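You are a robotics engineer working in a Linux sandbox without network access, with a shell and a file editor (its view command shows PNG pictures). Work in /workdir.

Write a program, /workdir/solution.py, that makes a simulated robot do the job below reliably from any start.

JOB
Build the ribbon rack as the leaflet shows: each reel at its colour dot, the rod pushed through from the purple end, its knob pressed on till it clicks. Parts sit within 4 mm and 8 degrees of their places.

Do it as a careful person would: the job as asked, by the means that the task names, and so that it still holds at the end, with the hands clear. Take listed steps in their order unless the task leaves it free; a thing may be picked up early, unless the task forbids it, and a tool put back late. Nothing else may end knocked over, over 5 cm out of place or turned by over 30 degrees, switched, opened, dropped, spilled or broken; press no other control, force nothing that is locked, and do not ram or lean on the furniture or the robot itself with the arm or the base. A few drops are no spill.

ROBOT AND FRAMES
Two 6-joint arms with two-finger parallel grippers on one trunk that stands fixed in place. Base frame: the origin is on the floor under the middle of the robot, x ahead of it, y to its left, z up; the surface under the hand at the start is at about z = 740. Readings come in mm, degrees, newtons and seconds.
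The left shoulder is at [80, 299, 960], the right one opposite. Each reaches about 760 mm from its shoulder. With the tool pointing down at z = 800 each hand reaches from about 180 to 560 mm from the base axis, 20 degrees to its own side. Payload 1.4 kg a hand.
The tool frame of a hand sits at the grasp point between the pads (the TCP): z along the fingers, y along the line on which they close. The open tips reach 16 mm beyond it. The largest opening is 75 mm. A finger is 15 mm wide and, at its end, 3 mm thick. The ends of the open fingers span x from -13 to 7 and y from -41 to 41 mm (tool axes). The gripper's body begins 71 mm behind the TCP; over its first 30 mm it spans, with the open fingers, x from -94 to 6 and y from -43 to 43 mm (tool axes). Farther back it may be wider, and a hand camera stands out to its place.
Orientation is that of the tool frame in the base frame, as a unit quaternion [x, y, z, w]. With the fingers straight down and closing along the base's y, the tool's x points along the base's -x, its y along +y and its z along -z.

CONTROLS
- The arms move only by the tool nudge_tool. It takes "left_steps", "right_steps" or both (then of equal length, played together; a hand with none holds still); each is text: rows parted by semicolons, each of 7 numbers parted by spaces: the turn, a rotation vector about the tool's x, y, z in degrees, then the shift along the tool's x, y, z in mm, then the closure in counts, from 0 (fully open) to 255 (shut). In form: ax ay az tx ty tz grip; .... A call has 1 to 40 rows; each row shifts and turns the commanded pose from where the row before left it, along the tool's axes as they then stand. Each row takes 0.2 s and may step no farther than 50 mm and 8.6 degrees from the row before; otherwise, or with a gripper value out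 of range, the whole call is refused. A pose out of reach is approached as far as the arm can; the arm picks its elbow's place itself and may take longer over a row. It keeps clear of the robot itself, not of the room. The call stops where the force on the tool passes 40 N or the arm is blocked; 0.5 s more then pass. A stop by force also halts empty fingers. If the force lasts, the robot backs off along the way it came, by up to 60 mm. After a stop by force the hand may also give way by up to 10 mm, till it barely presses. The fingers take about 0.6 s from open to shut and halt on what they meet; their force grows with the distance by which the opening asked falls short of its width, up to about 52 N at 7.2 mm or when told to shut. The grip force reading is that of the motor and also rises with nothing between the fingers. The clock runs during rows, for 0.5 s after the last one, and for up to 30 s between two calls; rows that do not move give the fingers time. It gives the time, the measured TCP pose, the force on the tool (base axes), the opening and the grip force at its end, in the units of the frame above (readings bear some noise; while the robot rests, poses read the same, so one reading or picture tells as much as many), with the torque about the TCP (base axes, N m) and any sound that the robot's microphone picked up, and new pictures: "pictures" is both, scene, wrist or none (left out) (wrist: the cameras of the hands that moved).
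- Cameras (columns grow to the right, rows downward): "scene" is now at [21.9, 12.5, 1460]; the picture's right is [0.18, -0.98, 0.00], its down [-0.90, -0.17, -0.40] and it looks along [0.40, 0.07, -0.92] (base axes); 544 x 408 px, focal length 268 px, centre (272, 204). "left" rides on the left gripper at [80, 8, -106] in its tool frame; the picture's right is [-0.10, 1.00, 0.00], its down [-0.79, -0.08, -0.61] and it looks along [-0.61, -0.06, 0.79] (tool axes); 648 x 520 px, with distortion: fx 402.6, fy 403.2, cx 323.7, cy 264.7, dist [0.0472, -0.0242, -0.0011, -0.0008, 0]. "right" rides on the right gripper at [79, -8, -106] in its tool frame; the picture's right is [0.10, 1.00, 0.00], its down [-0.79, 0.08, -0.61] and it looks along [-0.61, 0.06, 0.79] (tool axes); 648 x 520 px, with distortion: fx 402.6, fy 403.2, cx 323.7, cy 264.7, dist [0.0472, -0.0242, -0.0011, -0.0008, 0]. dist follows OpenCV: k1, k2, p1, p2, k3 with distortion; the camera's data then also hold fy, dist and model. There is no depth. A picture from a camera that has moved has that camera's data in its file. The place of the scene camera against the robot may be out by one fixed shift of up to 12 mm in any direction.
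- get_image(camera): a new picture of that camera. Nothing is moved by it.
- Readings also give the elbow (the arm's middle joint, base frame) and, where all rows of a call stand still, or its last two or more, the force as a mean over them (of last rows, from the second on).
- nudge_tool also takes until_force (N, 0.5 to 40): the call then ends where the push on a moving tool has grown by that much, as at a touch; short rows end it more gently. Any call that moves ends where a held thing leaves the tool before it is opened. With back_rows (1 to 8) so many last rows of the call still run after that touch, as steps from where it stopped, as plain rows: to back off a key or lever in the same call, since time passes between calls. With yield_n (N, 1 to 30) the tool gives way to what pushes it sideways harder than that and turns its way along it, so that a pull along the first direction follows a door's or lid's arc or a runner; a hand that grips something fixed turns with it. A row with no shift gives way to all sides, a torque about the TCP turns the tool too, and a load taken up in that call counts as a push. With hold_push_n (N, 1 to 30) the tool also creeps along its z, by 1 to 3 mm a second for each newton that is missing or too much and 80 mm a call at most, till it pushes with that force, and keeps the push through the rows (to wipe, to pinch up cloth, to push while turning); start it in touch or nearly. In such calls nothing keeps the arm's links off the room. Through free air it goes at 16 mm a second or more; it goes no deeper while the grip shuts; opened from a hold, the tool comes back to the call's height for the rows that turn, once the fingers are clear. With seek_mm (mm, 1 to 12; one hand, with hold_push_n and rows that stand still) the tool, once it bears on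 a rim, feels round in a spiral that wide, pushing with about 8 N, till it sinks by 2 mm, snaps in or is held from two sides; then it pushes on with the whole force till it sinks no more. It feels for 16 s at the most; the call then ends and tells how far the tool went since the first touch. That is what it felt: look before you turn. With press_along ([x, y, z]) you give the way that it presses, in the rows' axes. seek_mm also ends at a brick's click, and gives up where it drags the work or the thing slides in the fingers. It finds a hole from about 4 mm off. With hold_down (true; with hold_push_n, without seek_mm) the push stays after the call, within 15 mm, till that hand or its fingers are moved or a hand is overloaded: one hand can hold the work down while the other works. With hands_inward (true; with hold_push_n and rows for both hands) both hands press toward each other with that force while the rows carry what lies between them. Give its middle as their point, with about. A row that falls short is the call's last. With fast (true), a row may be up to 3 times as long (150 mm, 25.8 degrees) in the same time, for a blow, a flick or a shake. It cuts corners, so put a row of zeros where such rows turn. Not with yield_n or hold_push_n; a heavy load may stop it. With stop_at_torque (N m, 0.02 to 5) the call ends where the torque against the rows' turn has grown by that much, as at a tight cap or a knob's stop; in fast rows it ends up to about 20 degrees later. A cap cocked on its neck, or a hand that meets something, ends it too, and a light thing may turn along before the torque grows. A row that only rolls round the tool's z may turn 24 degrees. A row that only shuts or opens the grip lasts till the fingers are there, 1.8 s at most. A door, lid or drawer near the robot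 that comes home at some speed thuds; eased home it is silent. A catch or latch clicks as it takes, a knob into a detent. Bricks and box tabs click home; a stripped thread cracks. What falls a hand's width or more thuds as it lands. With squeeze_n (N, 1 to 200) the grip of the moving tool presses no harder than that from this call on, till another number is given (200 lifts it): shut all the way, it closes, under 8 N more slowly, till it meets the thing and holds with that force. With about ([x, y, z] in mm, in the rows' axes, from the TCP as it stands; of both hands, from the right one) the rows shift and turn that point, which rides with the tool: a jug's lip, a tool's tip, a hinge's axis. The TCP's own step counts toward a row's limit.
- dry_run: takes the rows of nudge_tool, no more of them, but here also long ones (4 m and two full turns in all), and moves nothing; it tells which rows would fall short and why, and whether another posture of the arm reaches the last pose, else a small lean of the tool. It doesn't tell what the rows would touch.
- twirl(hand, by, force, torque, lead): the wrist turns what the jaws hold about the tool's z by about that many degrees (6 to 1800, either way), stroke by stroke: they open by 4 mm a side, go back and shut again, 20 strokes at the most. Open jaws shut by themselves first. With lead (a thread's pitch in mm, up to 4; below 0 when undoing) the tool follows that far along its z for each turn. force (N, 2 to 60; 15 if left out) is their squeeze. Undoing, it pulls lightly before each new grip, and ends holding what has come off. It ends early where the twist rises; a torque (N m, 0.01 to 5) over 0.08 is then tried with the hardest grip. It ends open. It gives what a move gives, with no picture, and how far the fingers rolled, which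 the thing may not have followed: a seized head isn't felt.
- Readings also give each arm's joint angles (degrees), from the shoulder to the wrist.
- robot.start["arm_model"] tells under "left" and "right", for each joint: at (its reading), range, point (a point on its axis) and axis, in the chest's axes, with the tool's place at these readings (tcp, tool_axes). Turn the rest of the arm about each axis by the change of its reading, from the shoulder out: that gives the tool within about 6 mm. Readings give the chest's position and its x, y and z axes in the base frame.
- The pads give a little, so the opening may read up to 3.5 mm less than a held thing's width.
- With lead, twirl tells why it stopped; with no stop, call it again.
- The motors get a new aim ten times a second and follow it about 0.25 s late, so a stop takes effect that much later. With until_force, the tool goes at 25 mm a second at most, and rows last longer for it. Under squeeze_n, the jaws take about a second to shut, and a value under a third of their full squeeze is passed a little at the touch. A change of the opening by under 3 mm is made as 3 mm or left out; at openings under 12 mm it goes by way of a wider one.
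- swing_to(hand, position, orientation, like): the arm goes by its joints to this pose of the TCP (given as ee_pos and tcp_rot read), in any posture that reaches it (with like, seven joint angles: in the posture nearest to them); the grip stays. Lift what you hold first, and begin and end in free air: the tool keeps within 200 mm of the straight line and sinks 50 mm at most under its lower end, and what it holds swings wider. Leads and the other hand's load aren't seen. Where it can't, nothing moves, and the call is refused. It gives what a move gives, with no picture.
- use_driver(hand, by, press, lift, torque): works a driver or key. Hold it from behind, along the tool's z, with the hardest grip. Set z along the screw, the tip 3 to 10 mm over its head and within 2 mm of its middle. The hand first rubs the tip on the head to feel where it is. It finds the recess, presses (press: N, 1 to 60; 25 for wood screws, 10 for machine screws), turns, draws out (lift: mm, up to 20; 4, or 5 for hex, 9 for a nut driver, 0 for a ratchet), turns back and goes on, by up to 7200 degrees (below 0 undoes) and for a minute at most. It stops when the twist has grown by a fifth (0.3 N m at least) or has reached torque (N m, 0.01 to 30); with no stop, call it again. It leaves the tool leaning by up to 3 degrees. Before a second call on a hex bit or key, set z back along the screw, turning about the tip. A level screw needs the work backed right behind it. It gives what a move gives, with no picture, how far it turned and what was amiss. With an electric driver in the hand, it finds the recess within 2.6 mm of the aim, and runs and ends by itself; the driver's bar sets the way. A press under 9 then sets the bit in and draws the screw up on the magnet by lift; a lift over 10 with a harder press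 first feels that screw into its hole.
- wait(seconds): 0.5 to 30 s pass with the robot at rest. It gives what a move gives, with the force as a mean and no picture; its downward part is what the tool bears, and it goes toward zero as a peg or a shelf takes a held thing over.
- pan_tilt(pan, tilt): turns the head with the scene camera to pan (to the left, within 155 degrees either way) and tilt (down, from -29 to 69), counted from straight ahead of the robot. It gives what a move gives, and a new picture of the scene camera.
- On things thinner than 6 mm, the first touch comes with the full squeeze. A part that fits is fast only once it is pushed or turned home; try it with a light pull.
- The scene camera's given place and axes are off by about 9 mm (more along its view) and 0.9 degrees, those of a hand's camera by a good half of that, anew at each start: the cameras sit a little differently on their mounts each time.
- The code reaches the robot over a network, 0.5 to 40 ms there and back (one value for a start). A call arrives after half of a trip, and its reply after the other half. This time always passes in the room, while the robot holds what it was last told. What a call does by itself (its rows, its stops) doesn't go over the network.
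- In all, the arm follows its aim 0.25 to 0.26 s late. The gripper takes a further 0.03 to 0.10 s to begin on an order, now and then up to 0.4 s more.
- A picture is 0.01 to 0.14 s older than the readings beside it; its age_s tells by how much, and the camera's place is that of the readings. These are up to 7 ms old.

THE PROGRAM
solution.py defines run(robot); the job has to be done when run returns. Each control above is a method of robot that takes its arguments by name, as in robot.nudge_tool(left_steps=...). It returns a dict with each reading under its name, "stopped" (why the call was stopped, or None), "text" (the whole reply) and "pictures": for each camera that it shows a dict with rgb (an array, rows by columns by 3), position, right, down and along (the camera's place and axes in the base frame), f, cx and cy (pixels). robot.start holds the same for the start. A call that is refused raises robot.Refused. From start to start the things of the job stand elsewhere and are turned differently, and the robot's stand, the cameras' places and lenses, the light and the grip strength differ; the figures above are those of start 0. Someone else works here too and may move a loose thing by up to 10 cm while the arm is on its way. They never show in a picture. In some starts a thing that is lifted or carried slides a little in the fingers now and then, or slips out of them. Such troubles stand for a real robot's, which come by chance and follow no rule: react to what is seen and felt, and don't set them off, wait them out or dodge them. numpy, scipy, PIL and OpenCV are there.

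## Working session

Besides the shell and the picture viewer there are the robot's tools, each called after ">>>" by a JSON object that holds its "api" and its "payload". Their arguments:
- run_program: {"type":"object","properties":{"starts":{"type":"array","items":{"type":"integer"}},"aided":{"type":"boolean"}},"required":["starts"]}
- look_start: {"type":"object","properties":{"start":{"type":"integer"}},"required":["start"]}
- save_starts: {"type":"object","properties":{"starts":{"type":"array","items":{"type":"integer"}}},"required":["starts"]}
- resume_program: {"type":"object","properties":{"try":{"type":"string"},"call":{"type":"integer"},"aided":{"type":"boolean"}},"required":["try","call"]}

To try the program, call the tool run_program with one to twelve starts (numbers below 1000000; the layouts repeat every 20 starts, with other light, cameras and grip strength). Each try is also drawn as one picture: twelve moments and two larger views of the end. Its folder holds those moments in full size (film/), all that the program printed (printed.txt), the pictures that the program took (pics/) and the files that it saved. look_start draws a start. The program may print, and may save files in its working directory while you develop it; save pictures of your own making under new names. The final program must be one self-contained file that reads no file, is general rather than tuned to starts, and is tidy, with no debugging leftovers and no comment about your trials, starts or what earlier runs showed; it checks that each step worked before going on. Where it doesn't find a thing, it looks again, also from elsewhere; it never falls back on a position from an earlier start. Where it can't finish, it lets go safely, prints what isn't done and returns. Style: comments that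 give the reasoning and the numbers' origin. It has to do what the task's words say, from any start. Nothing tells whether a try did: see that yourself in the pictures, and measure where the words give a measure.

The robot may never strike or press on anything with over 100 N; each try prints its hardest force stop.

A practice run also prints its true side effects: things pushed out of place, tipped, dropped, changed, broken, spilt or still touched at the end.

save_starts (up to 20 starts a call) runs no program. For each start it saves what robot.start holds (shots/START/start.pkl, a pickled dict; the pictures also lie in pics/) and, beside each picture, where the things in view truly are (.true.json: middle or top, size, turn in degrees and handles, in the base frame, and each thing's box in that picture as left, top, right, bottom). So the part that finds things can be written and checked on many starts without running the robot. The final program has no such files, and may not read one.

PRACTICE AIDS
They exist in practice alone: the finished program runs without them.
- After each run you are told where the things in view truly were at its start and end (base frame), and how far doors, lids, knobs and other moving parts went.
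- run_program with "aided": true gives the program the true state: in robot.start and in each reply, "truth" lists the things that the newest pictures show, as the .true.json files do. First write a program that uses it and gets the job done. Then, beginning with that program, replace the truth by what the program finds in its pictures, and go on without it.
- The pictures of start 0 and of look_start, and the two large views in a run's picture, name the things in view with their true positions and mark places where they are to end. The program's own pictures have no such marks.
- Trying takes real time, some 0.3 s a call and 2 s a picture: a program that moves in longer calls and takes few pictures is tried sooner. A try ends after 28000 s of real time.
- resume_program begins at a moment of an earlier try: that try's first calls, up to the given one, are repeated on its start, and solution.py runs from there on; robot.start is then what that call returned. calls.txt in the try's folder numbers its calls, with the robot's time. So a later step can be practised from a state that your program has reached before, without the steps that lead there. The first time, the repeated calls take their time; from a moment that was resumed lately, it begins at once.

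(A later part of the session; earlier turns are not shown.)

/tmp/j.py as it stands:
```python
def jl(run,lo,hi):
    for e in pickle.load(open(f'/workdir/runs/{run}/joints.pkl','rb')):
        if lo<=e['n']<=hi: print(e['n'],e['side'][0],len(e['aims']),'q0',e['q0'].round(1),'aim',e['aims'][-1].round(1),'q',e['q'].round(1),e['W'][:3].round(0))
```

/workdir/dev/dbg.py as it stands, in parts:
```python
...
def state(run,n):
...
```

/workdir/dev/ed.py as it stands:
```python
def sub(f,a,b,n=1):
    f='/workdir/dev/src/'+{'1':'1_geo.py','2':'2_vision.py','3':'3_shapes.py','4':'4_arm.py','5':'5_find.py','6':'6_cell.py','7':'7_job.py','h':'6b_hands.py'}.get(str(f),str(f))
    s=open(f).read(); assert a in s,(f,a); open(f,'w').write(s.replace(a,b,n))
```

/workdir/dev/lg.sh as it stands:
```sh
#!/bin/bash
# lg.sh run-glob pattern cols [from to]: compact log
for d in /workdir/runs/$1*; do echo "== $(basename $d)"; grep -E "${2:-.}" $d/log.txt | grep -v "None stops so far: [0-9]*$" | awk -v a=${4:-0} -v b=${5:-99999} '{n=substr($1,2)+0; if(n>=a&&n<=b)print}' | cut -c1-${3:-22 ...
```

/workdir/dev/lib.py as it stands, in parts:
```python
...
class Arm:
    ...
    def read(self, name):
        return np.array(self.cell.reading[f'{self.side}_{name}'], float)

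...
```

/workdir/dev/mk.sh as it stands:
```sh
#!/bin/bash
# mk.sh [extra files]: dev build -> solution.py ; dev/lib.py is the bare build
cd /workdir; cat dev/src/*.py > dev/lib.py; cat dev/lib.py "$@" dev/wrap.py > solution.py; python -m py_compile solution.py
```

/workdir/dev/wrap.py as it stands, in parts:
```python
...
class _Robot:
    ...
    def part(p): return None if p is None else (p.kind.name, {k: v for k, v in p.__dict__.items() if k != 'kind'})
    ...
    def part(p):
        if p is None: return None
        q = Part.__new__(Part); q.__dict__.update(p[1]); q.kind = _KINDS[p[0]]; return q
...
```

View /workdir/pics/a.png

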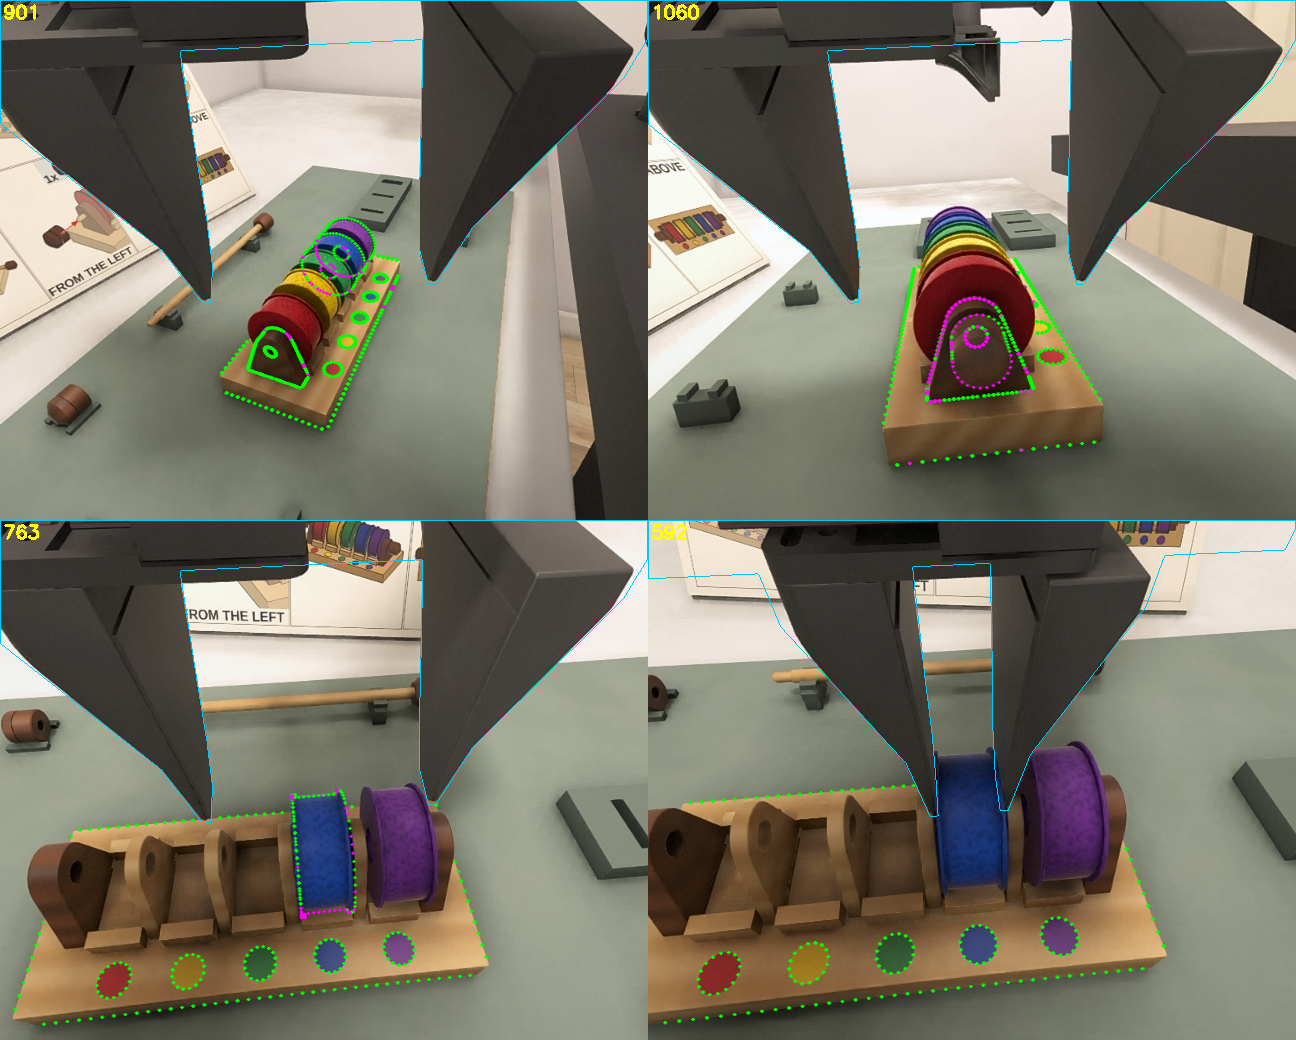

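```bash
cd /workdir; dev/lg.sh 034_start322 "." 170 715 800 | head -70;  dev/lg.sh "03[34]*" "grip .* reel" 120 | grep -c SLID; dev/lg.sh "03[34]*" "grip .* reel" 120 | grep -B0 SLID; python dev/v.py 034_start317 3 2 544:200,150,450,400 604:200,150,450,400 742:200,150,450,400; ls runs/033_start325/film
```

```text
== 034_start322
[720] guess yellow reel 0.82 [94, 50] [562.49 311.42 772.58 0.01 0.19 178.83]
[720] guess yellow reel 0.22 [24, 16] [565.24 303.73 759.28 88.36 -18.6 -12.73]
[720] guess yellow reel 0.97 [94, 75] [565.07 312.53 773.81 0. -0.32 179.16]
[720] found yellow reel [36.12 231. 10.84 0.14 0.12 179.54]
[725] refine yellow reel [0.16 -0.84 -1.87 -0.01 0. 0.19] 70 0.92
[728] took yellow reel 21.6 [0.11 -0.54 1.2 -0.05 0.04 -0.18]
[733] grip yellow reel [-0.06 -0.08 -0.21 -0.01 0. 0.02] 42 0.76 42
[739] base [3.28 -2.26 2.51 -0.16 -0.03 -0.22] 149 1.0
[744] base [18.73 -6.56 14.14 -0.86 -0.41 0.14] 109 0.76
[744] TROUBLE the base is not where it was
[752] base [-1.98 1.17 0.64 -0.24 -0.09 0.06] 89 0.98
[752] REEL yellow
[755] grip yellow reel [0.24 -0.04 -1.71 0. 0. 0.] 48 0.84 SLID 42
[761] base [1.01 0.71 -1.37 0.32 0.1 -0.03] 148 0.99
[766] base [3.39 -1.35 1.76 -0.1 -0.25 0.15] 146 1.0
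[770] aimed (0, 0) [-0.25 0.11 0.] 3.0 [0.18 0.04 0.21] [-0.4 0.8 0.3]
[771] tap [-4.89 1.89 -13.32] [-2.4 1.1 -0.8]
[773] base [-5.47 1.6 -3.35 0.13 0.14 -0.16] 138 1.0
[773] home [0.8 -0.13 0.34 -0.1 0.36 0.09] [0.9 -0.8 3.4]
[778] base [1.14 -0.5 0.71 0.06 0.02 0.07] 146 1.0
[778] left yellow reel [0.17 -0.14 0.47 0.14 -0. -0.06] 72 0.92
[778] REEL red
[784] guess red reel 0.91 [90, 67] [458. 312.8 774.12 0. -0.21 179.2]
[784] guess red reel 0.18 [23, 9] [459.86 302.79 759.1 79.63 -49.62 -48.32]
[784] guess red reel 0.94 [89, 72] [459.56 313.8 774.32 -0. 0.04 179.28]
[784] found red reel [-69.59 230.98 11.22 0.36 0.29 179.93]
[788] refine red reel [0.91 -0.31 -1.41 -0.06 -0. -0.52] 72 0.94
[792] took red reel 21.6 [-0.35 0.52 0.81 0.12 0.08 0.09]
[797] grip red reel [0.66 -0.02 -0.47 0.02 -0. 0.02] 49 0.89 49
19
[648] grip purple reel [0.21 -0.14 0.75 -0.01 0. 0.07] 56 0.97 SLID 50
--
[824] grip red reel [1.33 -0.01 -0.22 0.01 0. -0.03] 54 0.92 SLID 41
--
[507] grip purple reel [1.93 -0.14 -0.79 0.01 0. 0.06] 53 0.8 SLID 47
[544] grip blue reel [0.91 -0.03 -5.91 0.01 0. -0.] 42 0.64 SLID 32
--
[601] grip green reel [0.78 0.02 2.24 -0.01 0. -0.01] 47 0.87 SLID 24
--
[686] grip red reel [1.41 0.01 -0. 0.01 0. -0.01] 52 0.95 SLID 45
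--
[693] grip green reel [0.31 -0.07 1.36 0.02 -0. 0.02] 41 0.75 SLID 36
--
[621] grip blue reel [1.82 -0.1 -0.35 0.02 -0. 0.04] 41 0.75 SLID 37
--
[747] grip red reel [1.55 -0.09 -1.51 0.02 0. 0.04] 43 0.77 SLID 37
--
[508] grip purple reel [0.25 -0.05 -4.18 -0.01 0. 0.03] 42 0.78 SLID 31
[544] grip blue reel [1.25 -0.01 5.58 0. -0. 0.] 39 0.78 SLID 33
[604] grip blue reel [-0.99 -0.06 -2.4 0.01 -0. 0.02] 30 0.57 SLID 24
--
[782] grip green reel [1.07 0.06 0.13 -0. 0. -0.03] 44 0.83 SLID 35
--
[881] grip red reel [1.2 -0.01 0.8 0.02 0. -0.01] 44 0.81 SLID 35
--
[442] grip purple reel [2.38 -0.02 -5.17 0.01 -0. 0.02] 42 0.74 SLID 37
[479] grip blue reel [1.91 0.1 -2.32 -0.02 -0. -0.03] 42 0.74 SLID 36
[519] grip green reel [2.26 0.09 -6.33 -0.03 -0. -0.] 45 0.78 SLID 32
--
[660] grip blue reel [0.41 -0.07 -0.8 -0.01 0. 0.02] 53 0.93 SLID 48
--
[755] grip yellow reel [0.24 -0.04 -1.71 0. 0. 0.] 48 0.84 SLID 42
00_0s.png
01_39s.png
02_75s.png
03_119s.png
04_169s.png
05_236s.png
06_367s.png
07_504s.png
08_654s.png
09_771s.png
10_901s.png
11_1044s.png
```

View /workdir/pics/a.png

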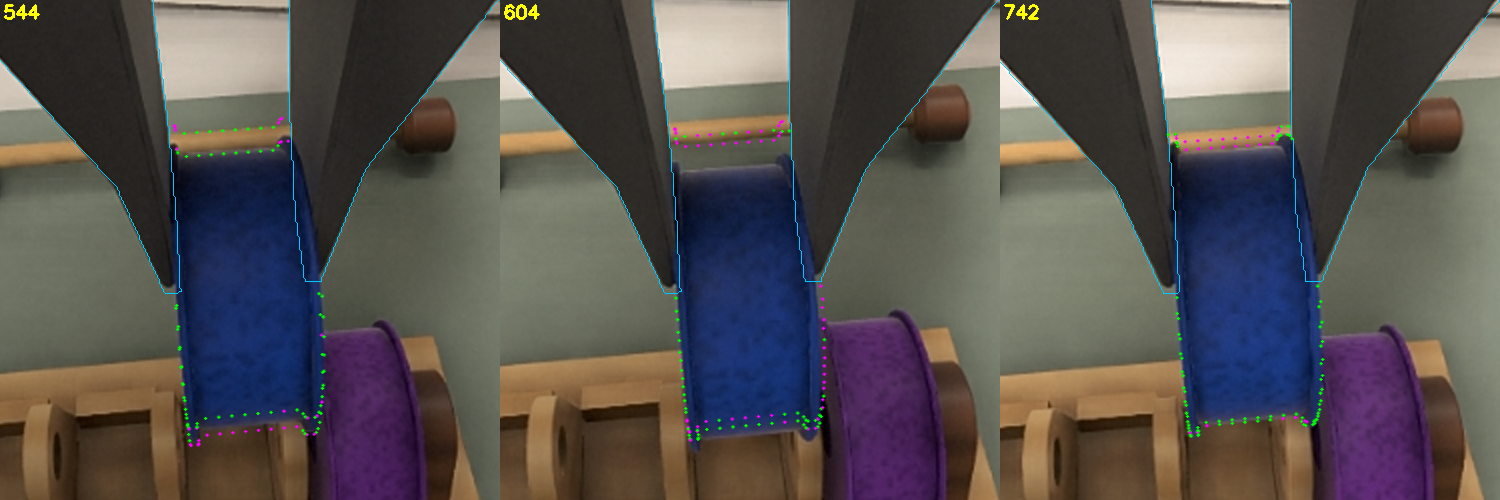

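```bash
cd /workdir; python dev/v.py 034_start322 3 0.8 739 744 766; cat /tmp/j.py; dev/py <<'P'
exec(open('/tmp/j.py').read())
jl('034_start322',733,748)
j=state('034_start322',744); print(j.left.offsets, j.left.moved)
P
```

```text
def jl(run,lo,hi):
    for e in pickle.load(open(f'/workdir/runs/{run}/joints.pkl','rb')):
        if lo<=e['n']<=hi: print(e['n'],e['side'][0],len(e['aims']),'q0',e['q0'].round(1),'aim',e['aims'][-1].round(1),'q',e['q'].round(1),e['W'][:3].round(0))
734 l 4 q0 [21.6 66.4 22.4 86.9 95.4 23.2] aim [22.3 51.3 47.2 70.  97.7 23.9] q [22.1 51.3 46.8 69.7 97.2 23.6] [-2.  1. -0.]
736 l 5 q0 [22.1 51.3 46.8 69.7 97.2 23.6] aim [20.8 64.  27.7 84.2 94.7 22.9] q [21.2 67.7 22.9 87.8 95.1 23.3] [-1.  0. -1.]
737 l 3 q0 [21.2 67.7 22.9 87.8 95.1 23.3] aim [21.9 60.3 36.7 77.5 95.1 23.8] q [21.8 60.  36.2 77.1 95.3 23.7] [-2.  1. -1.]
738 l 3 q0 [21.8 60.  36.2 77.1 95.3 23.7] aim [20.9 62.6 35.6 78.7 95.3 22.8] q [21.3 62.6 34.3 79.4 95.4 23.2] [ 1. -0.  0.]
740 l 2 q0 [21.3 62.6 34.3 79.4 95.4 23.2] aim [21.2 62.7 32.9 79.2 95.4 23.8] q [21.4 64.2 30.3 81.  95.3 23.5] [ 0. -0.  1.]
741 l 2 q0 [21.4 64.2 30.3 81.  95.3 23.5] aim [21.3 63.9 30.9 80.3 95.3 23.4] q [21.4 66.2 27.  83.3 95.3 23.5] [ 1. -0.  0.]
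742 l 2 q0 [21.4 66.2 27.  83.3 95.3 23.5] aim [21.3 65.4 28.1 81.9 95.3 23.4] q [21.4 66.8 25.7 83.5 95.3 23.5] [ 1. -1.  0.]
743 l 3 q0 [21.4 66.8 25.7 83.5 95.3 23.5] aim [21.3 61.  38.3 75.2 94.6 22.7] q [21.5 60.3 36.4 74.8 95.2 23.1] [-1.  0.  1.]
746 l 3 q0 [21.4 61.  37.8 76.1 95.1 23.1] aim [21.3 65.  28.1 84.8 94.9 23. ] q [21.5 67.3 24.6 87.7 95.1 23.1] [ 1. -1.  1.]
747 r 2 q0 [-20.3   1.1 113.8  68.1  91.3 -20.7] aim [-20.6   1.6 113.9  67.9  91.3 -21.2] q [-20.3   1.1 113.8  68.1  91.3 -20.7] [-0.  1.  0.]
748 r 2 q0 [-20.3   1.1 113.8  68.1  91.3 -20.7] aim [-20.6   1.6 113.9  67.9  91.3 -21.2] q [-20.3   1.1 113.8  68.1  91.3 -20.7] [ 1.  0. -0.]
[ 0.13 -0.91 -1.22 -3.78 -1.42 -2.59] [-0.01  1.21  0.25]
```

View /workdir/pics/a.png

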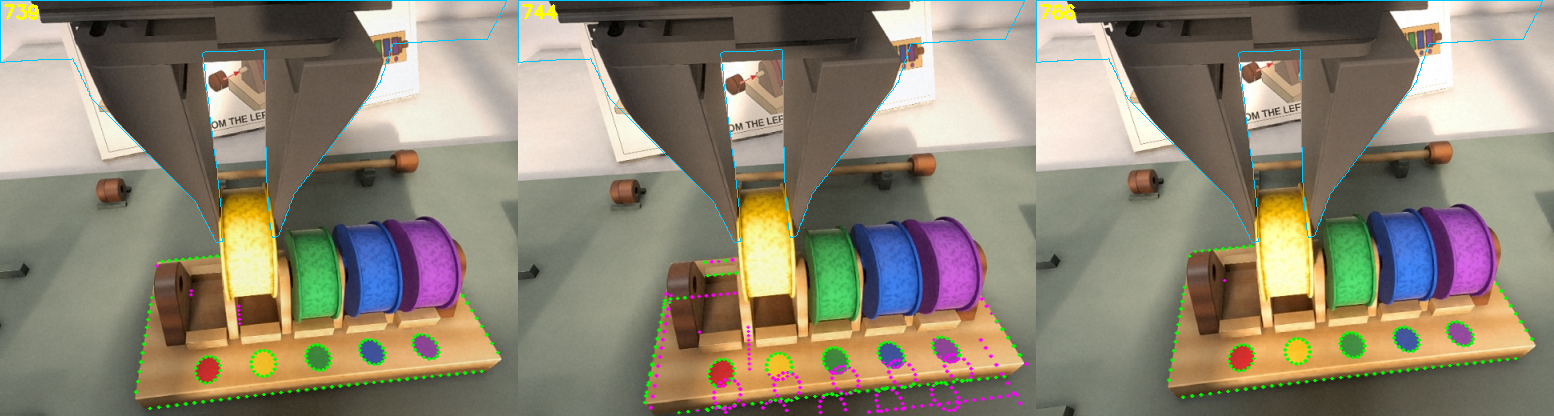

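```bash
cd /workdir; python - <<'P'
import sys; sys.path.insert(0,'dev')
from ed import sub
sub(7,"""            for extra, slack in (6, 3.5), (14, 5.5):      # home, gently and then firmly
""","""            # Home, gently and then firmly. A reel may have slid down in the fingers unseen; once it is
            # that far between its plates, it can only sink into its cradle.
            for extra, slack in (6, 3.5), (14, 12 if arm.part.kind.round else 5.5):
""")
P
dev/mk.sh
```

```text
(no output)
```

>>> {"api": "run_program", "payload": {"starts": [340,341,342,343,344,345,346,347,348,349,350,351]}}

```text
start 340: the program ran to its end; ended at 1169 s after 924 calls; force stops 0; side effects: none; picture: runs/035_start340/film.png
truly, at the start (base frame, mm): rack divider middle [228.0, -170.0, 777.0], turned -90.0 degrees; end plate middle [228.0, -220.0, 777.0], turned -90.0 degrees; rack divider middle [228.0, -270.0, 777.0], turned -90.0 degrees; rack divider middle [328.0, -170.0, 777.0], turned -90.0 degrees; rack divider middle [328.0, -220.0, 777.0], turned -90.0 degrees; end plate middle [328.0, -270.0, 777.0], turned -90.0 degrees; ribbon reel middle [238.0, 265.0, 776.0], turned 179.0 degrees; ribbon reel middle [343.0, 265.0, 776.0], turned 178.0 degrees; ribbon reel middle [238.0, 315.0, 776.0], turned 179.0 degrees; ribbon reel middle [343.0, 315.0, 776.0], turned 178.0 degrees; ribbon reel middle [238.0, 215.0, 776.0], turned 178.0 degrees; rack rod middle [443.0, 7.0, 766.0], turned 0.0 degrees; end knob middle [443.0, 193.0, 759.0], turned -93.0 degrees; rack base middle [309.0, 35.0, 761.0], turned -90.0 degrees; ribbon project board middle [323.0, 20.0, 753.0], turned -90.0 degrees; leaflet middle [614.0, 42.0, 873.0], turned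 -92.0 degrees
truly, at the end (base frame, mm): rack divider middle [313.0, 84.0, 780.0], turned -90.0 degrees; end plate middle [313.0, 118.0, 780.0], turned -90.0 degrees; rack divider middle [313.0, 53.0, 780.0], turned 90.0 degrees; rack divider middle [313.0, -9.0, 780.0], turned -90.0 degrees; rack divider middle [313.0, 22.0, 780.0], turned -90.0 degrees; end plate middle [313.0, -43.0, 780.0], turned -90.0 degrees; ribbon reel middle [313.0, 98.0, 794.0], turned -180.0 degrees; ribbon reel middle [313.0, 67.0, 794.0], turned 177.0 degrees; ribbon reel middle [313.0, 37.0, 794.0], turned -180.0 degrees; ribbon reel middle [313.0, 5.0, 794.0], turned -180.0 degrees; ribbon reel middle [313.0, -23.0, 794.0], turned -180.0 degrees; rack rod middle [313.0, 32.0, 793.0], turned 0.0 degrees; end knob middle [313.0, 136.0, 793.0], turned 180.0 degrees; rack base middle [309.0, 37.0, 761.0], turned -90.0 degrees; ribbon project board middle [323.0, 20.0, 753.0], turned -90.0 degrees
The rack is built.

start 341: the program ran to its end; ended at 1015 s after 795 calls; force stops 0; side effects: none; picture: runs/035_start341/film.png
truly, at the start (base frame, mm): rack divider middle [328.0, -120.0, 777.0], turned -90.0 degrees; end plate middle [328.0, -170.0, 777.0], turned -90.0 degrees; rack divider middle [328.0, -220.0, 777.0], turned -90.0 degrees; rack divider middle [428.0, -120.0, 777.0], turned -90.0 degrees; rack divider middle [428.0, -170.0, 777.0], turned -90.0 degrees; end plate middle [428.0, -220.0, 777.0], turned -90.0 degrees; ribbon reel middle [338.0, 315.0, 776.0], turned 179.0 degrees; ribbon reel middle [443.0, 315.0, 776.0], turned 178.0 degrees; ribbon reel middle [338.0, 365.0, 776.0], turned 179.0 degrees; ribbon reel middle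 [443.0, 365.0, 776.0], turned 178.0 degrees; ribbon reel middle [338.0, 265.0, 776.0], turned 178.0 degrees; rack rod middle [543.0, 57.0, 766.0], turned 0.0 degrees; end knob middle [543.0, 243.0, 759.0], turned -93.0 degrees; rack base middle [409.0, 85.0, 761.0], turned -90.0 degrees; ribbon project board middle [423.0, 70.0, 753.0], turned -90.0 degrees
truly, at the end (base frame, mm): rack divider middle [412.0, 101.0, 780.0], turned -90.0 degrees; end plate middle [413.0, 166.0, 780.0], turned -90.0 degrees; rack divider middle [412.0, 132.0, 780.0], turned -90.0 degrees; rack divider middle [412.0, 39.0, 780.0], turned -90.0 degrees; rack divider middle [412.0, 70.0, 780.0], turned -90.0 degrees; end plate middle [413.0, 5.0, 780.0], turned -90.0 degrees; ribbon reel middle [413.0, 147.0, 794.0], turned 180.0 degrees; ribbon reel middle [412.0, 115.0, 794.0], turned 180.0 degrees; ribbon reel middle [412.0, 85.0, 794.0], turned 180.0 degrees; ribbon reel middle [412.0, 53.0, 794.0], turned 0.0 degrees; ribbon reel middle [412.0, 25.0, 794.0], turned 0.0 degrees; rack rod middle [413.0, 81.0, 793.0], turned 0.0 degrees; end knob middle [413.0, 185.0, 793.0], turned 180.0 degrees; rack base middle [408.0, 85.0, 761.0], turned -90.0 degrees; ribbon project board middle [423.0, 70.0, 753.0], turned -90.0 degrees
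The rack is built.

start 342: the program ran to its end; ended at 1390 s after 1071 calls; force stops 1, the hardest at 40 N; side effects: none; picture: runs/035_start342/film.png
truly, at the start (base frame, mm): rack divider middle [428.0, -120.0, 777.0], turned -90.0 degrees; end plate middle [428.0, -170.0, 777.0], turned -90.0 degrees; rack divider middle [428.0, -220.0, 777.0], turned -90.0 degrees; rack divider middle [528.0, -120.0, 777.0], turned -90.0 degrees; rack divider middle [528.0, -170.0, 777.0], turned -90.0 degrees; end plate middle [528.0, -220.0, 777.0], turned -90.0 degrees; ribbon reel middle [438.0, 315.0, 776.0], turned 179.0 degrees; ribbon reel middle [543.0, 315.0, 776.0], turned 178.0 degrees; ribbon reel middle [438.0, 365.0, 776.0], turned 179.0 degrees; ribbon reel middle [438.0, 265.0, 776.0], turned 178.0 degrees; rack rod middle [643.0, 57.0, 766.0], turned 0.0 degrees; end knob middle [643.0, 243.0, 759.0], turned -93.0 degrees; rack base middle [509.0, 85.0, 761.0], turned -90.0 degrees; ribbon project board middle [523.0, 70.0, 753.0], turned -90.0 degrees
truly, at the end (base frame, mm): rack divider middle [513.0, 132.0, 780.0], turned -90.0 degrees; end plate middle [513.0, 166.0, 780.0], turned -90.0 degrees; rack divider middle [512.0, 70.0, 780.0], turned -90.0 degrees; rack divider middle [513.0, 101.0, 780.0], turned -90.0 degrees; rack divider middle [512.0, 39.0, 780.0], turned -90.0 degrees; end plate middle [512.0, 5.0, 780.0], turned -90.0 degrees; ribbon reel middle [513.0, 148.0, 794.0], turned 0.0 degrees; ribbon reel middle [512.0, 118.0, 794.0], turned 0.0 degrees; ribbon reel middle [512.0, 86.0, 794.0], turned 0.0 degrees; ribbon reel middle [512.0, 56.0, 794.0], turned 0.0 degrees; ribbon reel middle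 [512.0, 25.0, 794.0], turned 0.0 degrees; rack rod middle [512.0, 81.0, 793.0], turned -1.0 degrees; end knob middle [513.0, 185.0, 793.0], turned -1.0 degrees; rack base middle [508.0, 85.0, 761.0], turned -90.0 degrees
The rack is built.

start 343: the program ran to its end; ended at 1048 s after 830 calls; force stops 0; side effects: none; picture: runs/035_start343/film.png
truly, at the start (base frame, mm): rack divider middle [378.0, -170.0, 777.0], turned -90.0 degrees; end plate middle [378.0, -220.0, 777.0], turned -90.0 degrees; rack divider middle [378.0, -270.0, 777.0], turned -90.0 degrees; rack divider middle [478.0, -170.0, 777.0], turned -90.0 degrees; rack divider middle [478.0, -220.0, 777.0], turned -90.0 degrees; end plate middle [478.0, -270.0, 777.0], turned -90.0 degrees; ribbon reel middle [388.0, 265.0, 776.0], turned 179.0 degrees; ribbon reel middle [493.0, 265.0, 776.0], turned 178.0 degrees; ribbon reel middle [388.0, 315.0, 776.0], turned 179.0 degrees; ribbon reel middle [493.0, 315.0, 776.0], turned 178.0 degrees; ribbon reel middle [388.0, 215.0, 776.0], turned 178.0 degrees; rack rod middle [593.0, 7.0, 766.0], turned 0.0 degrees; end knob middle [593.0, 193.0, 759.0], turned -93.0 degrees; rack base middle [459.0, 35.0, 761.0], turned -90.0 degrees; ribbon project board middle [473.0, 20.0, 753.0], turned -90.0 degrees
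truly, at the end (base frame, mm): rack divider middle [462.0, 82.0, 780.0], turned -90.0 degrees; end plate middle [463.0, 116.0, 780.0], turned -90.0 degrees; rack divider middle [462.0, 51.0, 780.0], turned -90.0 degrees; rack divider middle [462.0, 20.0, 780.0], turned -90.0 degrees; rack divider middle [462.0, -11.0, 780.0], turned -90.0 degrees; end plate middle [462.0, -45.0, 780.0], turned -90.0 degrees; ribbon reel middle [463.0, 99.0, 794.0], turned 180.0 degrees; ribbon reel middle [462.0, 65.0, 794.0], turned 0.0 degrees; ribbon reel middle [462.0, 34.0, 794.0], turned 180.0 degrees; ribbon reel middle [462.0, 6.0, 794.0], turned 0.0 degrees; ribbon reel middle [462.0, -25.0, 794.0], turned 0.0 degrees; rack rod middle [463.0, 29.0, 794.0], turned 0.0 degrees; end knob middle [463.0, 133.0, 794.0], turned 179.0 degrees; rack base middle [458.0, 35.0, 761.0], turned -90.0 degrees
The rack is built.

start 344: the program ran to its end; ended at 924 s after 750 calls; force stops 0; side effects: none; picture: runs/035_start344/film.png
truly, at the start (base frame, mm): rack divider middle [328.0, -170.0, 777.0], turned -90.0 degrees; end plate middle [328.0, -220.0, 777.0], turned -90.0 degrees; rack divider middle [328.0, -270.0, 777.0], turned -90.0 degrees; rack divider middle [428.0, -220.0, 777.0], turned -90.0 degrees; end plate middle [428.0, -270.0, 777.0], turned -90.0 degrees; ribbon reel middle [338.0, 265.0, 776.0], turned 179.0 degrees; ribbon reel middle [443.0, 265.0, 776.0], turned 178.0 degrees; ribbon reel middle [338.0, 315.0, 776.0], turned 179.0 degrees; ribbon reel middle [443.0, 315.0, 776.0], turned 178.0 degrees; ribbon reel middle [338.0, 215.0, 776.0], turned 178.0 degrees; rack rod middle [543.0, 7.0, 766.0], turned 0.0 degrees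; end knob middle [543.0, 193.0, 759.0], turned -93.0 degrees; rack base middle [409.0, 35.0, 761.0], turned -90.0 degrees; ribbon project board middle [423.0, 20.0, 753.0], turned -90.0 degrees
truly, at the end (base frame, mm): rack divider middle [412.0, 50.0, 780.0], turned -90.0 degrees; end plate middle [413.0, 116.0, 780.0], turned -90.0 degrees; rack divider middle [413.0, 82.0, 780.0], turned -90.0 degrees; rack divider middle [412.0, -11.0, 780.0], turned -90.0 degrees; rack divider middle [412.0, 20.0, 780.0], turned -90.0 degrees; end plate middle [412.0, -45.0, 780.0], turned -90.0 degrees; ribbon reel middle [412.0, 98.0, 794.0], turned 180.0 degrees; ribbon reel middle [412.0, 64.0, 794.0], turned 180.0 degrees; ribbon reel middle [412.0, 35.0, 794.0], turned 180.0 degrees; ribbon reel middle [412.0, 4.0, 794.0], turned 180.0 degrees; ribbon reel middle [412.0, -25.0, 794.0], turned 0.0 degrees; rack rod middle [412.0, 31.0, 793.0], turned 0.0 degrees; end knob middle [413.0, 135.0, 793.0], turned 1.0 degrees; rack base middle [408.0, 35.0, 761.0], turned -90.0 degrees
The rack is built.

start 345: the program ran to its end; ended at 1049 s after 849 calls; force stops 0; side effects: none; picture: runs/035_start345/film.png
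truly, at the start (base frame, mm): rack divider middle [328.0, -120.0, 777.0], turned -90.0 degrees; end plate middle [328.0, -170.0, 777.0], turned -90.0 degrees; rack divider middle [328.0, -220.0, 777.0], turned -90.0 degrees; rack divider middle [428.0, -120.0, 777.0], turned -90.0 degrees; rack divider middle [428.0, -170.0, 777.0], turned -90.0 degrees; end plate middle [428.0, -220.0, 777.0], turned -90.0 degrees; ribbon reel middle [338.0, 315.0, 776.0], turned 179.0 degrees; ribbon reel middle [443.0, 315.0, 776.0], turned 178.0 degrees; ribbon reel middle [338.0, 365.0, 776.0], turned 179.0 degrees; ribbon reel middle [443.0, 365.0, 776.0], turned 178.0 degrees; ribbon reel middle [338.0, 265.0, 776.0], turned 178.0 degrees; rack rod middle [543.0, 57.0, 766.0], turned 0.0 degrees; end knob middle [543.0, 243.0, 759.0], turned -93.0 degrees; rack base middle [409.0, 85.0, 761.0], turned -90.0 degrees; ribbon project board middle [423.0, 70.0, 753.0], turned -90.0 degrees
truly, at the end (base frame, mm): rack divider middle [413.0, 132.0, 780.0], turned -90.0 degrees; end plate middle [413.0, 166.0, 780.0], turned -90.0 degrees; rack divider middle [413.0, 100.0, 780.0], turned -90.0 degrees; rack divider middle [412.0, 70.0, 780.0], turned -90.0 degrees; rack divider middle [412.0, 39.0, 780.0], turned -90.0 degrees; end plate middle [412.0, 4.0, 780.0], turned -90.0 degrees; ribbon reel middle [412.0, 148.0, 794.0], turned 180.0 degrees; ribbon reel middle [412.0, 114.0, 794.0], turned 180.0 degrees; ribbon reel middle [412.0, 84.0, 794.0], turned 180.0 degrees; ribbon reel middle [412.0, 55.0, 794.0], turned 180.0 degrees; ribbon reel middle [412.0, 25.0, 794.0], turned 180.0 degrees; rack rod middle [413.0, 79.0, 793.0], turned 0.0 degrees; end knob middle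 [413.0, 183.0, 793.0], turned 179.0 degrees; rack base middle [408.0, 85.0, 761.0], turned -90.0 degrees; ribbon project board middle [423.0, 70.0, 753.0], turned -90.0 degrees
The rack is built.

start 346: the program ran to its end; ended at 1045 s after 857 calls; force stops 0; side effects: none; picture: runs/035_start346/film.png
truly, at the start (base frame, mm): rack divider middle [228.0, -120.0, 777.0], turned -90.0 degrees; end plate middle [228.0, -170.0, 777.0], turned -90.0 degrees; rack divider middle [228.0, -220.0, 777.0], turned -90.0 degrees; rack divider middle [328.0, -120.0, 777.0], turned -90.0 degrees; rack divider middle [328.0, -170.0, 777.0], turned -90.0 degrees; end plate middle [328.0, -220.0, 777.0], turned -90.0 degrees; ribbon reel middle [238.0, 315.0, 776.0], turned 179.0 degrees; ribbon reel middle [343.0, 315.0, 776.0], turned 178.0 degrees; ribbon reel middle [238.0, 365.0, 776.0], turned 179.0 degrees; ribbon reel middle [343.0, 365.0, 776.0], turned 178.0 degrees; ribbon reel middle [238.0, 265.0, 776.0], turned 178.0 degrees; rack rod middle [443.0, 57.0, 766.0], turned 0.0 degrees; end knob middle [443.0, 243.0, 759.0], turned -93.0 degrees; rack base middle [309.0, 85.0, 761.0], turned -90.0 degrees; ribbon project board middle [323.0, 70.0, 753.0], turned -90.0 degrees; leaflet middle [653.0, 84.0, 873.0], turned -79.0 degrees
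truly, at the end (base frame, mm): rack divider middle [312.0, 133.0, 780.0], turned -90.0 degrees; end plate middle [312.0, 167.0, 780.0], turned -90.0 degrees; rack divider middle [312.0, 102.0, 780.0], turned -90.0 degrees; rack divider middle [312.0, 71.0, 780.0], turned -90.0 degrees; rack divider middle [312.0, 40.0, 780.0], turned -90.0 degrees; end plate middle [313.0, 6.0, 780.0], turned -90.0 degrees; ribbon reel middle [312.0, 148.0, 794.0], turned -180.0 degrees; ribbon reel middle [312.0, 117.0, 794.0], turned -180.0 degrees; ribbon reel middle [312.0, 85.0, 794.0], turned -180.0 degrees; ribbon reel middle [312.0, 56.0, 794.0], turned -180.0 degrees; ribbon reel middle [312.0, 26.0, 794.0], turned 0.0 degrees; rack rod middle [313.0, 82.0, 793.0], turned 0.0 degrees; end knob middle [312.0, 186.0, 793.0], turned 5.0 degrees; rack base middle [308.0, 87.0, 761.0], turned -90.0 degrees; ribbon project board middle [323.0, 70.0, 753.0], turned -90.0 degrees
The rack is built.

start 347: the program ran to its end; ended at 971 s after 781 calls; force stops 0; side effects: none; picture: runs/035_start347/film.png
truly, at the start (base frame, mm): rack divider middle [328.0, -170.0, 777.0], turned -90.0 degrees; end plate middle [328.0, -220.0, 777.0], turned -90.0 degrees; rack divider middle [328.0, -270.0, 777.0], turned -90.0 degrees; rack divider middle [428.0, -170.0, 777.0], turned -90.0 degrees; end plate middle [428.0, -270.0, 777.0], turned -90.0 degrees; ribbon reel middle [338.0, 265.0, 776.0], turned 179.0 degrees; ribbon reel middle [443.0, 265.0, 776.0], turned 178.0 degrees; ribbon reel middle [338.0, 315.0, 776.0], turned 179.0 degrees; ribbon reel middle [443.0, 315.0, 776.0], turned 178.0 degrees; ribbon reel middle [338.0, 215.0, 776.0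], turned 178.0 degrees; rack rod middle [543.0, 7.0, 766.0], turned 0.0 degrees; end knob middle [543.0, 193.0, 759.0], turned -93.0 degrees; rack base middle [409.0, 35.0, 761.0], turned -90.0 degrees; ribbon project board middle [423.0, 20.0, 753.0], turned -90.0 degrees; leaflet middle [759.0, 72.0, 873.0], turned -82.0 degrees
truly, at the end (base frame, mm): rack divider middle [412.0, 51.0, 780.0], turned -91.0 degrees; end plate middle [413.0, 116.0, 780.0], turned -91.0 degrees; rack divider middle [413.0, 81.0, 780.0], turned -91.0 degrees; rack divider middle [412.0, -11.0, 780.0], turned -91.0 degrees; rack divider middle [412.0, 20.0, 780.0], turned -91.0 degrees; end plate middle [411.0, -45.0, 780.0], turned -91.0 degrees; ribbon reel middle [413.0, 97.0, 794.0], turned 179.0 degrees; ribbon reel middle [413.0, 65.0, 794.0], turned 179.0 degrees; ribbon reel middle [412.0, 35.0, 794.0], turned 179.0 degrees; ribbon reel middle [412.0, 5.0, 794.0], turned 180.0 degrees; ribbon reel middle [412.0, -25.0, 794.0], turned 180.0 degrees; rack rod middle [412.0, 30.0, 793.0], turned -1.0 degrees; end knob middle [413.0, 134.0, 793.0], turned 179.0 degrees; rack base middle [408.0, 35.0, 761.0], turned -91.0 degrees
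The rack is built.

start 348: the program ran to its end; ended at 978 s after 803 calls; force stops 0; side effects: none; picture: runs/035_start348/film.png
truly, at the start (base frame, mm): rack divider middle [328.0, -170.0, 777.0], turned -90.0 degrees; end plate middle [328.0, -220.0, 777.0], turned -90.0 degrees; rack divider middle [328.0, -270.0, 777.0], turned -90.0 degrees; rack divider middle [428.0, -170.0, 777.0], turned -90.0 degrees; rack divider middle [428.0, -220.0, 777.0], turned -90.0 degrees; end plate middle [428.0, -270.0, 777.0], turned -90.0 degrees; ribbon reel middle [338.0, 265.0, 776.0], turned 179.0 degrees; ribbon reel middle [443.0, 265.0, 776.0], turned 178.0 degrees; ribbon reel middle [338.0, 315.0, 776.0], turned 179.0 degrees; ribbon reel middle [443.0, 315.0, 776.0], turned 178.0 degrees; ribbon reel middle [338.0, 215.0, 776.0], turned 178.0 degrees; rack rod middle [543.0, 7.0, 766.0], turned 0.0 degrees; end knob middle [543.0, 193.0, 759.0], turned -93.0 degrees; rack base middle [409.0, 35.0, 761.0], turned -90.0 degrees; ribbon project board middle [423.0, 20.0, 753.0], turned -90.0 degrees; leaflet middle [736.0, 70.0, 873.0], turned -81.0 degrees
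truly, at the end (base frame, mm): rack divider middle [413.0, 51.0, 780.0], turned -90.0 degrees; end plate middle [413.0, 117.0, 780.0], turned -90.0 degrees; rack divider middle [413.0, 82.0, 780.0], turned -90.0 degrees; rack divider middle [413.0, -10.0, 780.0], turned -90.0 degrees; rack divider middle [413.0, 21.0, 780.0], turned -90.0 degrees; end plate middle [413.0, -45.0, 780.0], turned -90.0 degrees; ribbon reel middle [413.0, 99.0, 794.0], turned 180.0 degrees; ribbon reel middle [412.0, 65.0, 794.0], turned 180.0 degrees; ribbon reel middle [412.0, 35.0, 794.0], turned 180.0 degrees; ribbon reel middle [412.0, 4.0, 794.0], turned 180.0 degrees; ribbon reel middle [412.0, -24.0, 794.0], turned 180.0 degrees; rack rod middle [413.0, 30.0, 793.0], turned 0.0 degrees; end knob middle [413.0, 134.0, 793.0], turned 180.0 degrees; rack base middle [408.0, 36.0, 761.0], turned -90.0 degrees
The rack is built.

start 349: the program ran to its end; ended at 1054 s after 863 calls; force stops 0; side effects: none; picture: runs/035_start349/film.png
truly, at the start (base frame, mm): rack divider middle [228.0, -120.0, 777.0], turned -90.0 degrees; end plate middle [228.0, -170.0, 777.0], turned -90.0 degrees; rack divider middle [228.0, -220.0, 777.0], turned -90.0 degrees; rack divider middle [328.0, -120.0, 777.0], turned -90.0 degrees; rack divider middle [328.0, -170.0, 777.0], turned -90.0 degrees; end plate middle [328.0, -220.0, 777.0], turned -90.0 degrees; ribbon reel middle [238.0, 315.0, 776.0], turned 179.0 degrees; ribbon reel middle [343.0, 315.0, 776.0], turned 178.0 degrees; ribbon reel middle [238.0, 365.0, 776.0], turned 179.0 degrees; ribbon reel middle [343.0, 365.0, 776.0], turned 178.0 degrees; ribbon reel middle [238.0, 265.0, 776.0], turned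 178.0 degrees; rack rod middle [443.0, 57.0, 766.0], turned 0.0 degrees; end knob middle [443.0, 243.0, 759.0], turned -93.0 degrees; rack base middle [309.0, 85.0, 761.0], turned -90.0 degrees; ribbon project board middle [323.0, 70.0, 753.0], turned -90.0 degrees; leaflet middle [660.0, 109.0, 873.0], turned -86.0 degrees
truly, at the end (base frame, mm): rack divider middle [312.0, 101.0, 780.0], turned -90.0 degrees; end plate middle [313.0, 166.0, 780.0], turned -90.0 degrees; rack divider middle [313.0, 132.0, 780.0], turned -90.0 degrees; rack divider middle [312.0, 70.0, 780.0], turned -90.0 degrees; rack divider middle [312.0, 39.0, 780.0], turned -90.0 degrees; end plate middle [313.0, 5.0, 780.0], turned -90.0 degrees; ribbon reel middle [312.0, 149.0, 794.0], turned -180.0 degrees; ribbon reel middle [312.0, 118.0, 794.0], turned -180.0 degrees; ribbon reel middle [312.0, 87.0, 794.0], turned -180.0 degrees; ribbon reel middle [313.0, 56.0, 794.0], turned -180.0 degrees; ribbon reel middle [313.0, 25.0, 794.0], turned -180.0 degrees; rack rod middle [313.0, 81.0, 793.0], turned 0.0 degrees; end knob middle [312.0, 185.0, 793.0], turned 180.0 degrees; rack base middle [308.0, 85.0, 761.0], turned -90.0 degrees; ribbon project board middle [323.0, 70.0, 753.0], turned -90.0 degrees
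The rack is built.

start 350: the program ran to its end; ended at 1022 s after 829 calls; force stops 0; side effects: none; picture: runs/035_start350/film.png
truly, at the start (base frame, mm): rack divider middle [328.0, -120.0, 777.0], turned -90.0 degrees; end plate middle [328.0, -170.0, 777.0], turned -90.0 degrees; rack divider middle [328.0, -220.0, 777.0], turned -90.0 degrees; rack divider middle [428.0, -120.0, 777.0], turned -90.0 degrees; rack divider middle [428.0, -170.0, 777.0], turned -90.0 degrees; end plate middle [428.0, -220.0, 777.0], turned -90.0 degrees; ribbon reel middle [338.0, 315.0, 776.0], turned 179.0 degrees; ribbon reel middle [443.0, 315.0, 776.0], turned 178.0 degrees; ribbon reel middle [338.0, 365.0, 776.0], turned 179.0 degrees; ribbon reel middle [443.0, 365.0, 776.0], turned 178.0 degrees; ribbon reel middle [338.0, 265.0, 776.0], turned 178.0 degrees; rack rod middle [543.0, 57.0, 766.0], turned 0.0 degrees; end knob middle [543.0, 243.0, 759.0], turned -93.0 degrees; rack base middle [409.0, 85.0, 761.0], turned -90.0 degrees; ribbon project board middle [423.0, 70.0, 753.0], turned -90.0 degrees
truly, at the end (base frame, mm): rack divider middle [413.0, 100.0, 780.0], turned -90.0 degrees; end plate middle [413.0, 165.0, 780.0], turned -90.0 degrees; rack divider middle [413.0, 131.0, 780.0], turned -90.0 degrees; rack divider middle [413.0, 39.0, 780.0], turned -90.0 degrees; rack divider middle [413.0, 69.0, 780.0], turned -90.0 degrees; end plate middle [414.0, 4.0, 780.0], turned -90.0 degrees; ribbon reel middle [412.0, 148.0, 794.0], turned -180.0 degrees; ribbon reel middle [413.0, 114.0, 794.0], turned -180.0 degrees; ribbon reel middle [413.0, 83.0, 794.0], turned -180.0 degrees; ribbon reel middle [413.0, 53.0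, 794.0], turned -180.0 degrees; ribbon reel middle [413.0, 25.0, 794.0], turned -180.0 degrees; rack rod middle [413.0, 80.0, 793.0], turned 0.0 degrees; end knob middle [413.0, 184.0, 793.0], turned -180.0 degrees; rack base middle [409.0, 85.0, 761.0], turned -90.0 degrees; ribbon project board middle [423.0, 70.0, 753.0], turned -90.0 degrees
The rack is built.

start 351: the program ran to its end; ended at 1092 s after 891 calls; force stops 0; side effects: none; picture: runs/035_start351/film.png
truly, at the start (base frame, mm): rack divider middle [428.0, -170.0, 777.0], turned -90.0 degrees; end plate middle [428.0, -220.0, 777.0], turned -90.0 degrees; rack divider middle [428.0, -270.0, 777.0], turned -90.0 degrees; rack divider middle [528.0, -170.0, 777.0], turned -90.0 degrees; rack divider middle [528.0, -220.0, 777.0], turned -90.0 degrees; ribbon reel middle [438.0, 265.0, 776.0], turned 179.0 degrees; ribbon reel middle [543.0, 265.0, 776.0], turned 178.0 degrees; ribbon reel middle [438.0, 315.0, 776.0], turned 179.0 degrees; ribbon reel middle [543.0, 315.0, 776.0], turned 178.0 degrees; ribbon reel middle [438.0, 215.0, 776.0], turned 178.0 degrees; rack rod middle [643.0, 7.0, 766.0], turned 0.0 degrees; end knob middle [643.0, 193.0, 759.0], turned -93.0 degrees; ribbon project board middle [523.0, 20.0, 753.0], turned -90.0 degrees; rack base middle [509.0, 35.0, 761.0], turned -90.0 degrees
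truly, at the end (base frame, mm): rack divider middle [513.0, 83.0, 780.0], turned -90.0 degrees; end plate middle [513.0, 117.0, 780.0], turned -90.0 degrees; rack divider middle [514.0, 52.0, 780.0], turned -90.0 degrees; rack divider middle [514.0, 21.0, 780.0], turned -90.0 degrees; rack divider middle [514.0, -10.0, 780.0], turned -90.0 degrees; end plate middle [514.0, -44.0, 780.0], turned -90.0 degrees; ribbon reel middle [513.0, 97.0, 794.0], turned 0.0 degrees; ribbon reel middle [513.0, 66.0, 794.0], turned -180.0 degrees; ribbon reel middle [513.0, 35.0, 794.0], turned 0.0 degrees; ribbon reel middle [513.0, 5.0, 794.0], turned 0.0 degrees; ribbon reel middle [513.0, -24.0, 794.0], turned 0.0 degrees; rack rod middle [514.0, 30.0, 793.0], turned 0.0 degrees; end knob middle [513.0, 135.0, 793.0], turned 0.0 degrees
The rack is built.
```

```bash
cd /workdir; dev/lg.sh "035*" "TROUBLE|Traceback|>> nudge|  pass|  turn " 200 | grep -v "heard: snap" | head -80
```

```text
== 035_start340
[288] >> nudge_tool stopped in row 5 (right hand): the held thing left the tool; the commanded pose is now the measured one stopped in row 5 (right hand): the held thing left the tool; the commanded
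[288] TROUBLE stopped in row 5 (right hand): the held thing left the tool; the commanded pose is now the measured one
[333] turn right 2.8 6 8 [119.21 -221.72 -3.57 0.02 0.06 -44.24] [-0.21 -0.02 -0.98] [0.35 -0.35 -0.87]
[528] >> nudge_tool stopped in row 5 (left hand): the held thing left the tool; the commanded pose is now the measured one stopped in row 5 (left hand): the held thing left the tool; the commanded p
[528] TROUBLE stopped in row 5 (left hand): the held thing left the tool; the commanded pose is now the measured one
== 035_start341
== 035_start342
[334] >> nudge_tool stopped in row 5 (right hand): the held thing left the tool; the commanded pose is now the measured one stopped in row 5 (right hand): the held thing left the tool; the commanded
[334] TROUBLE stopped in row 5 (right hand): the held thing left the tool; the commanded pose is now the measured one
[459] pass right 6 8 [430. 0. 898. 5.46 -54.22 -62.37] [-0.1 0. -1.]
[749] >> nudge_tool None left hand out of reach, approached as far as the arm can: row 1 (row 1: joint 4 at its end (1 is at the shoulder); short by 4.0 mm and 0.0 degrees)
[749] TROUBLE the left arm does not reach there
[954] turn left 0.0 21.2 8 [-100.12 102.92 -7.2 -0.22 -0.15 1.42] [0.26 -0. -0.97] [-0. 0.04 -1.]
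[965] >> nudge_tool stopped in row 2 (left hand): the force on the tool passed its limit at 40 N (the readings are from after the stop); the commanded pose is now the measured one stopped in row 2 (
[965] TROUBLE stopped in row 2 (left hand): the force on the tool passed its limit at 40 N (the readings are from after the stop); the commanded pose is now the measured one
== 035_start343
== 035_start344
== 035_start345
== 035_start346
[461] >> nudge_tool stopped in row 10 (left hand): the held thing left the tool; the commanded pose is now the measured one stopped in row 10 (left hand): the held thing left the tool; the commanded
[461] TROUBLE stopped in row 10 (left hand): the held thing left the tool; the commanded pose is now the measured one
== 035_start347
== 035_start348
== 035_start349
== 035_start350
== 035_start351
```

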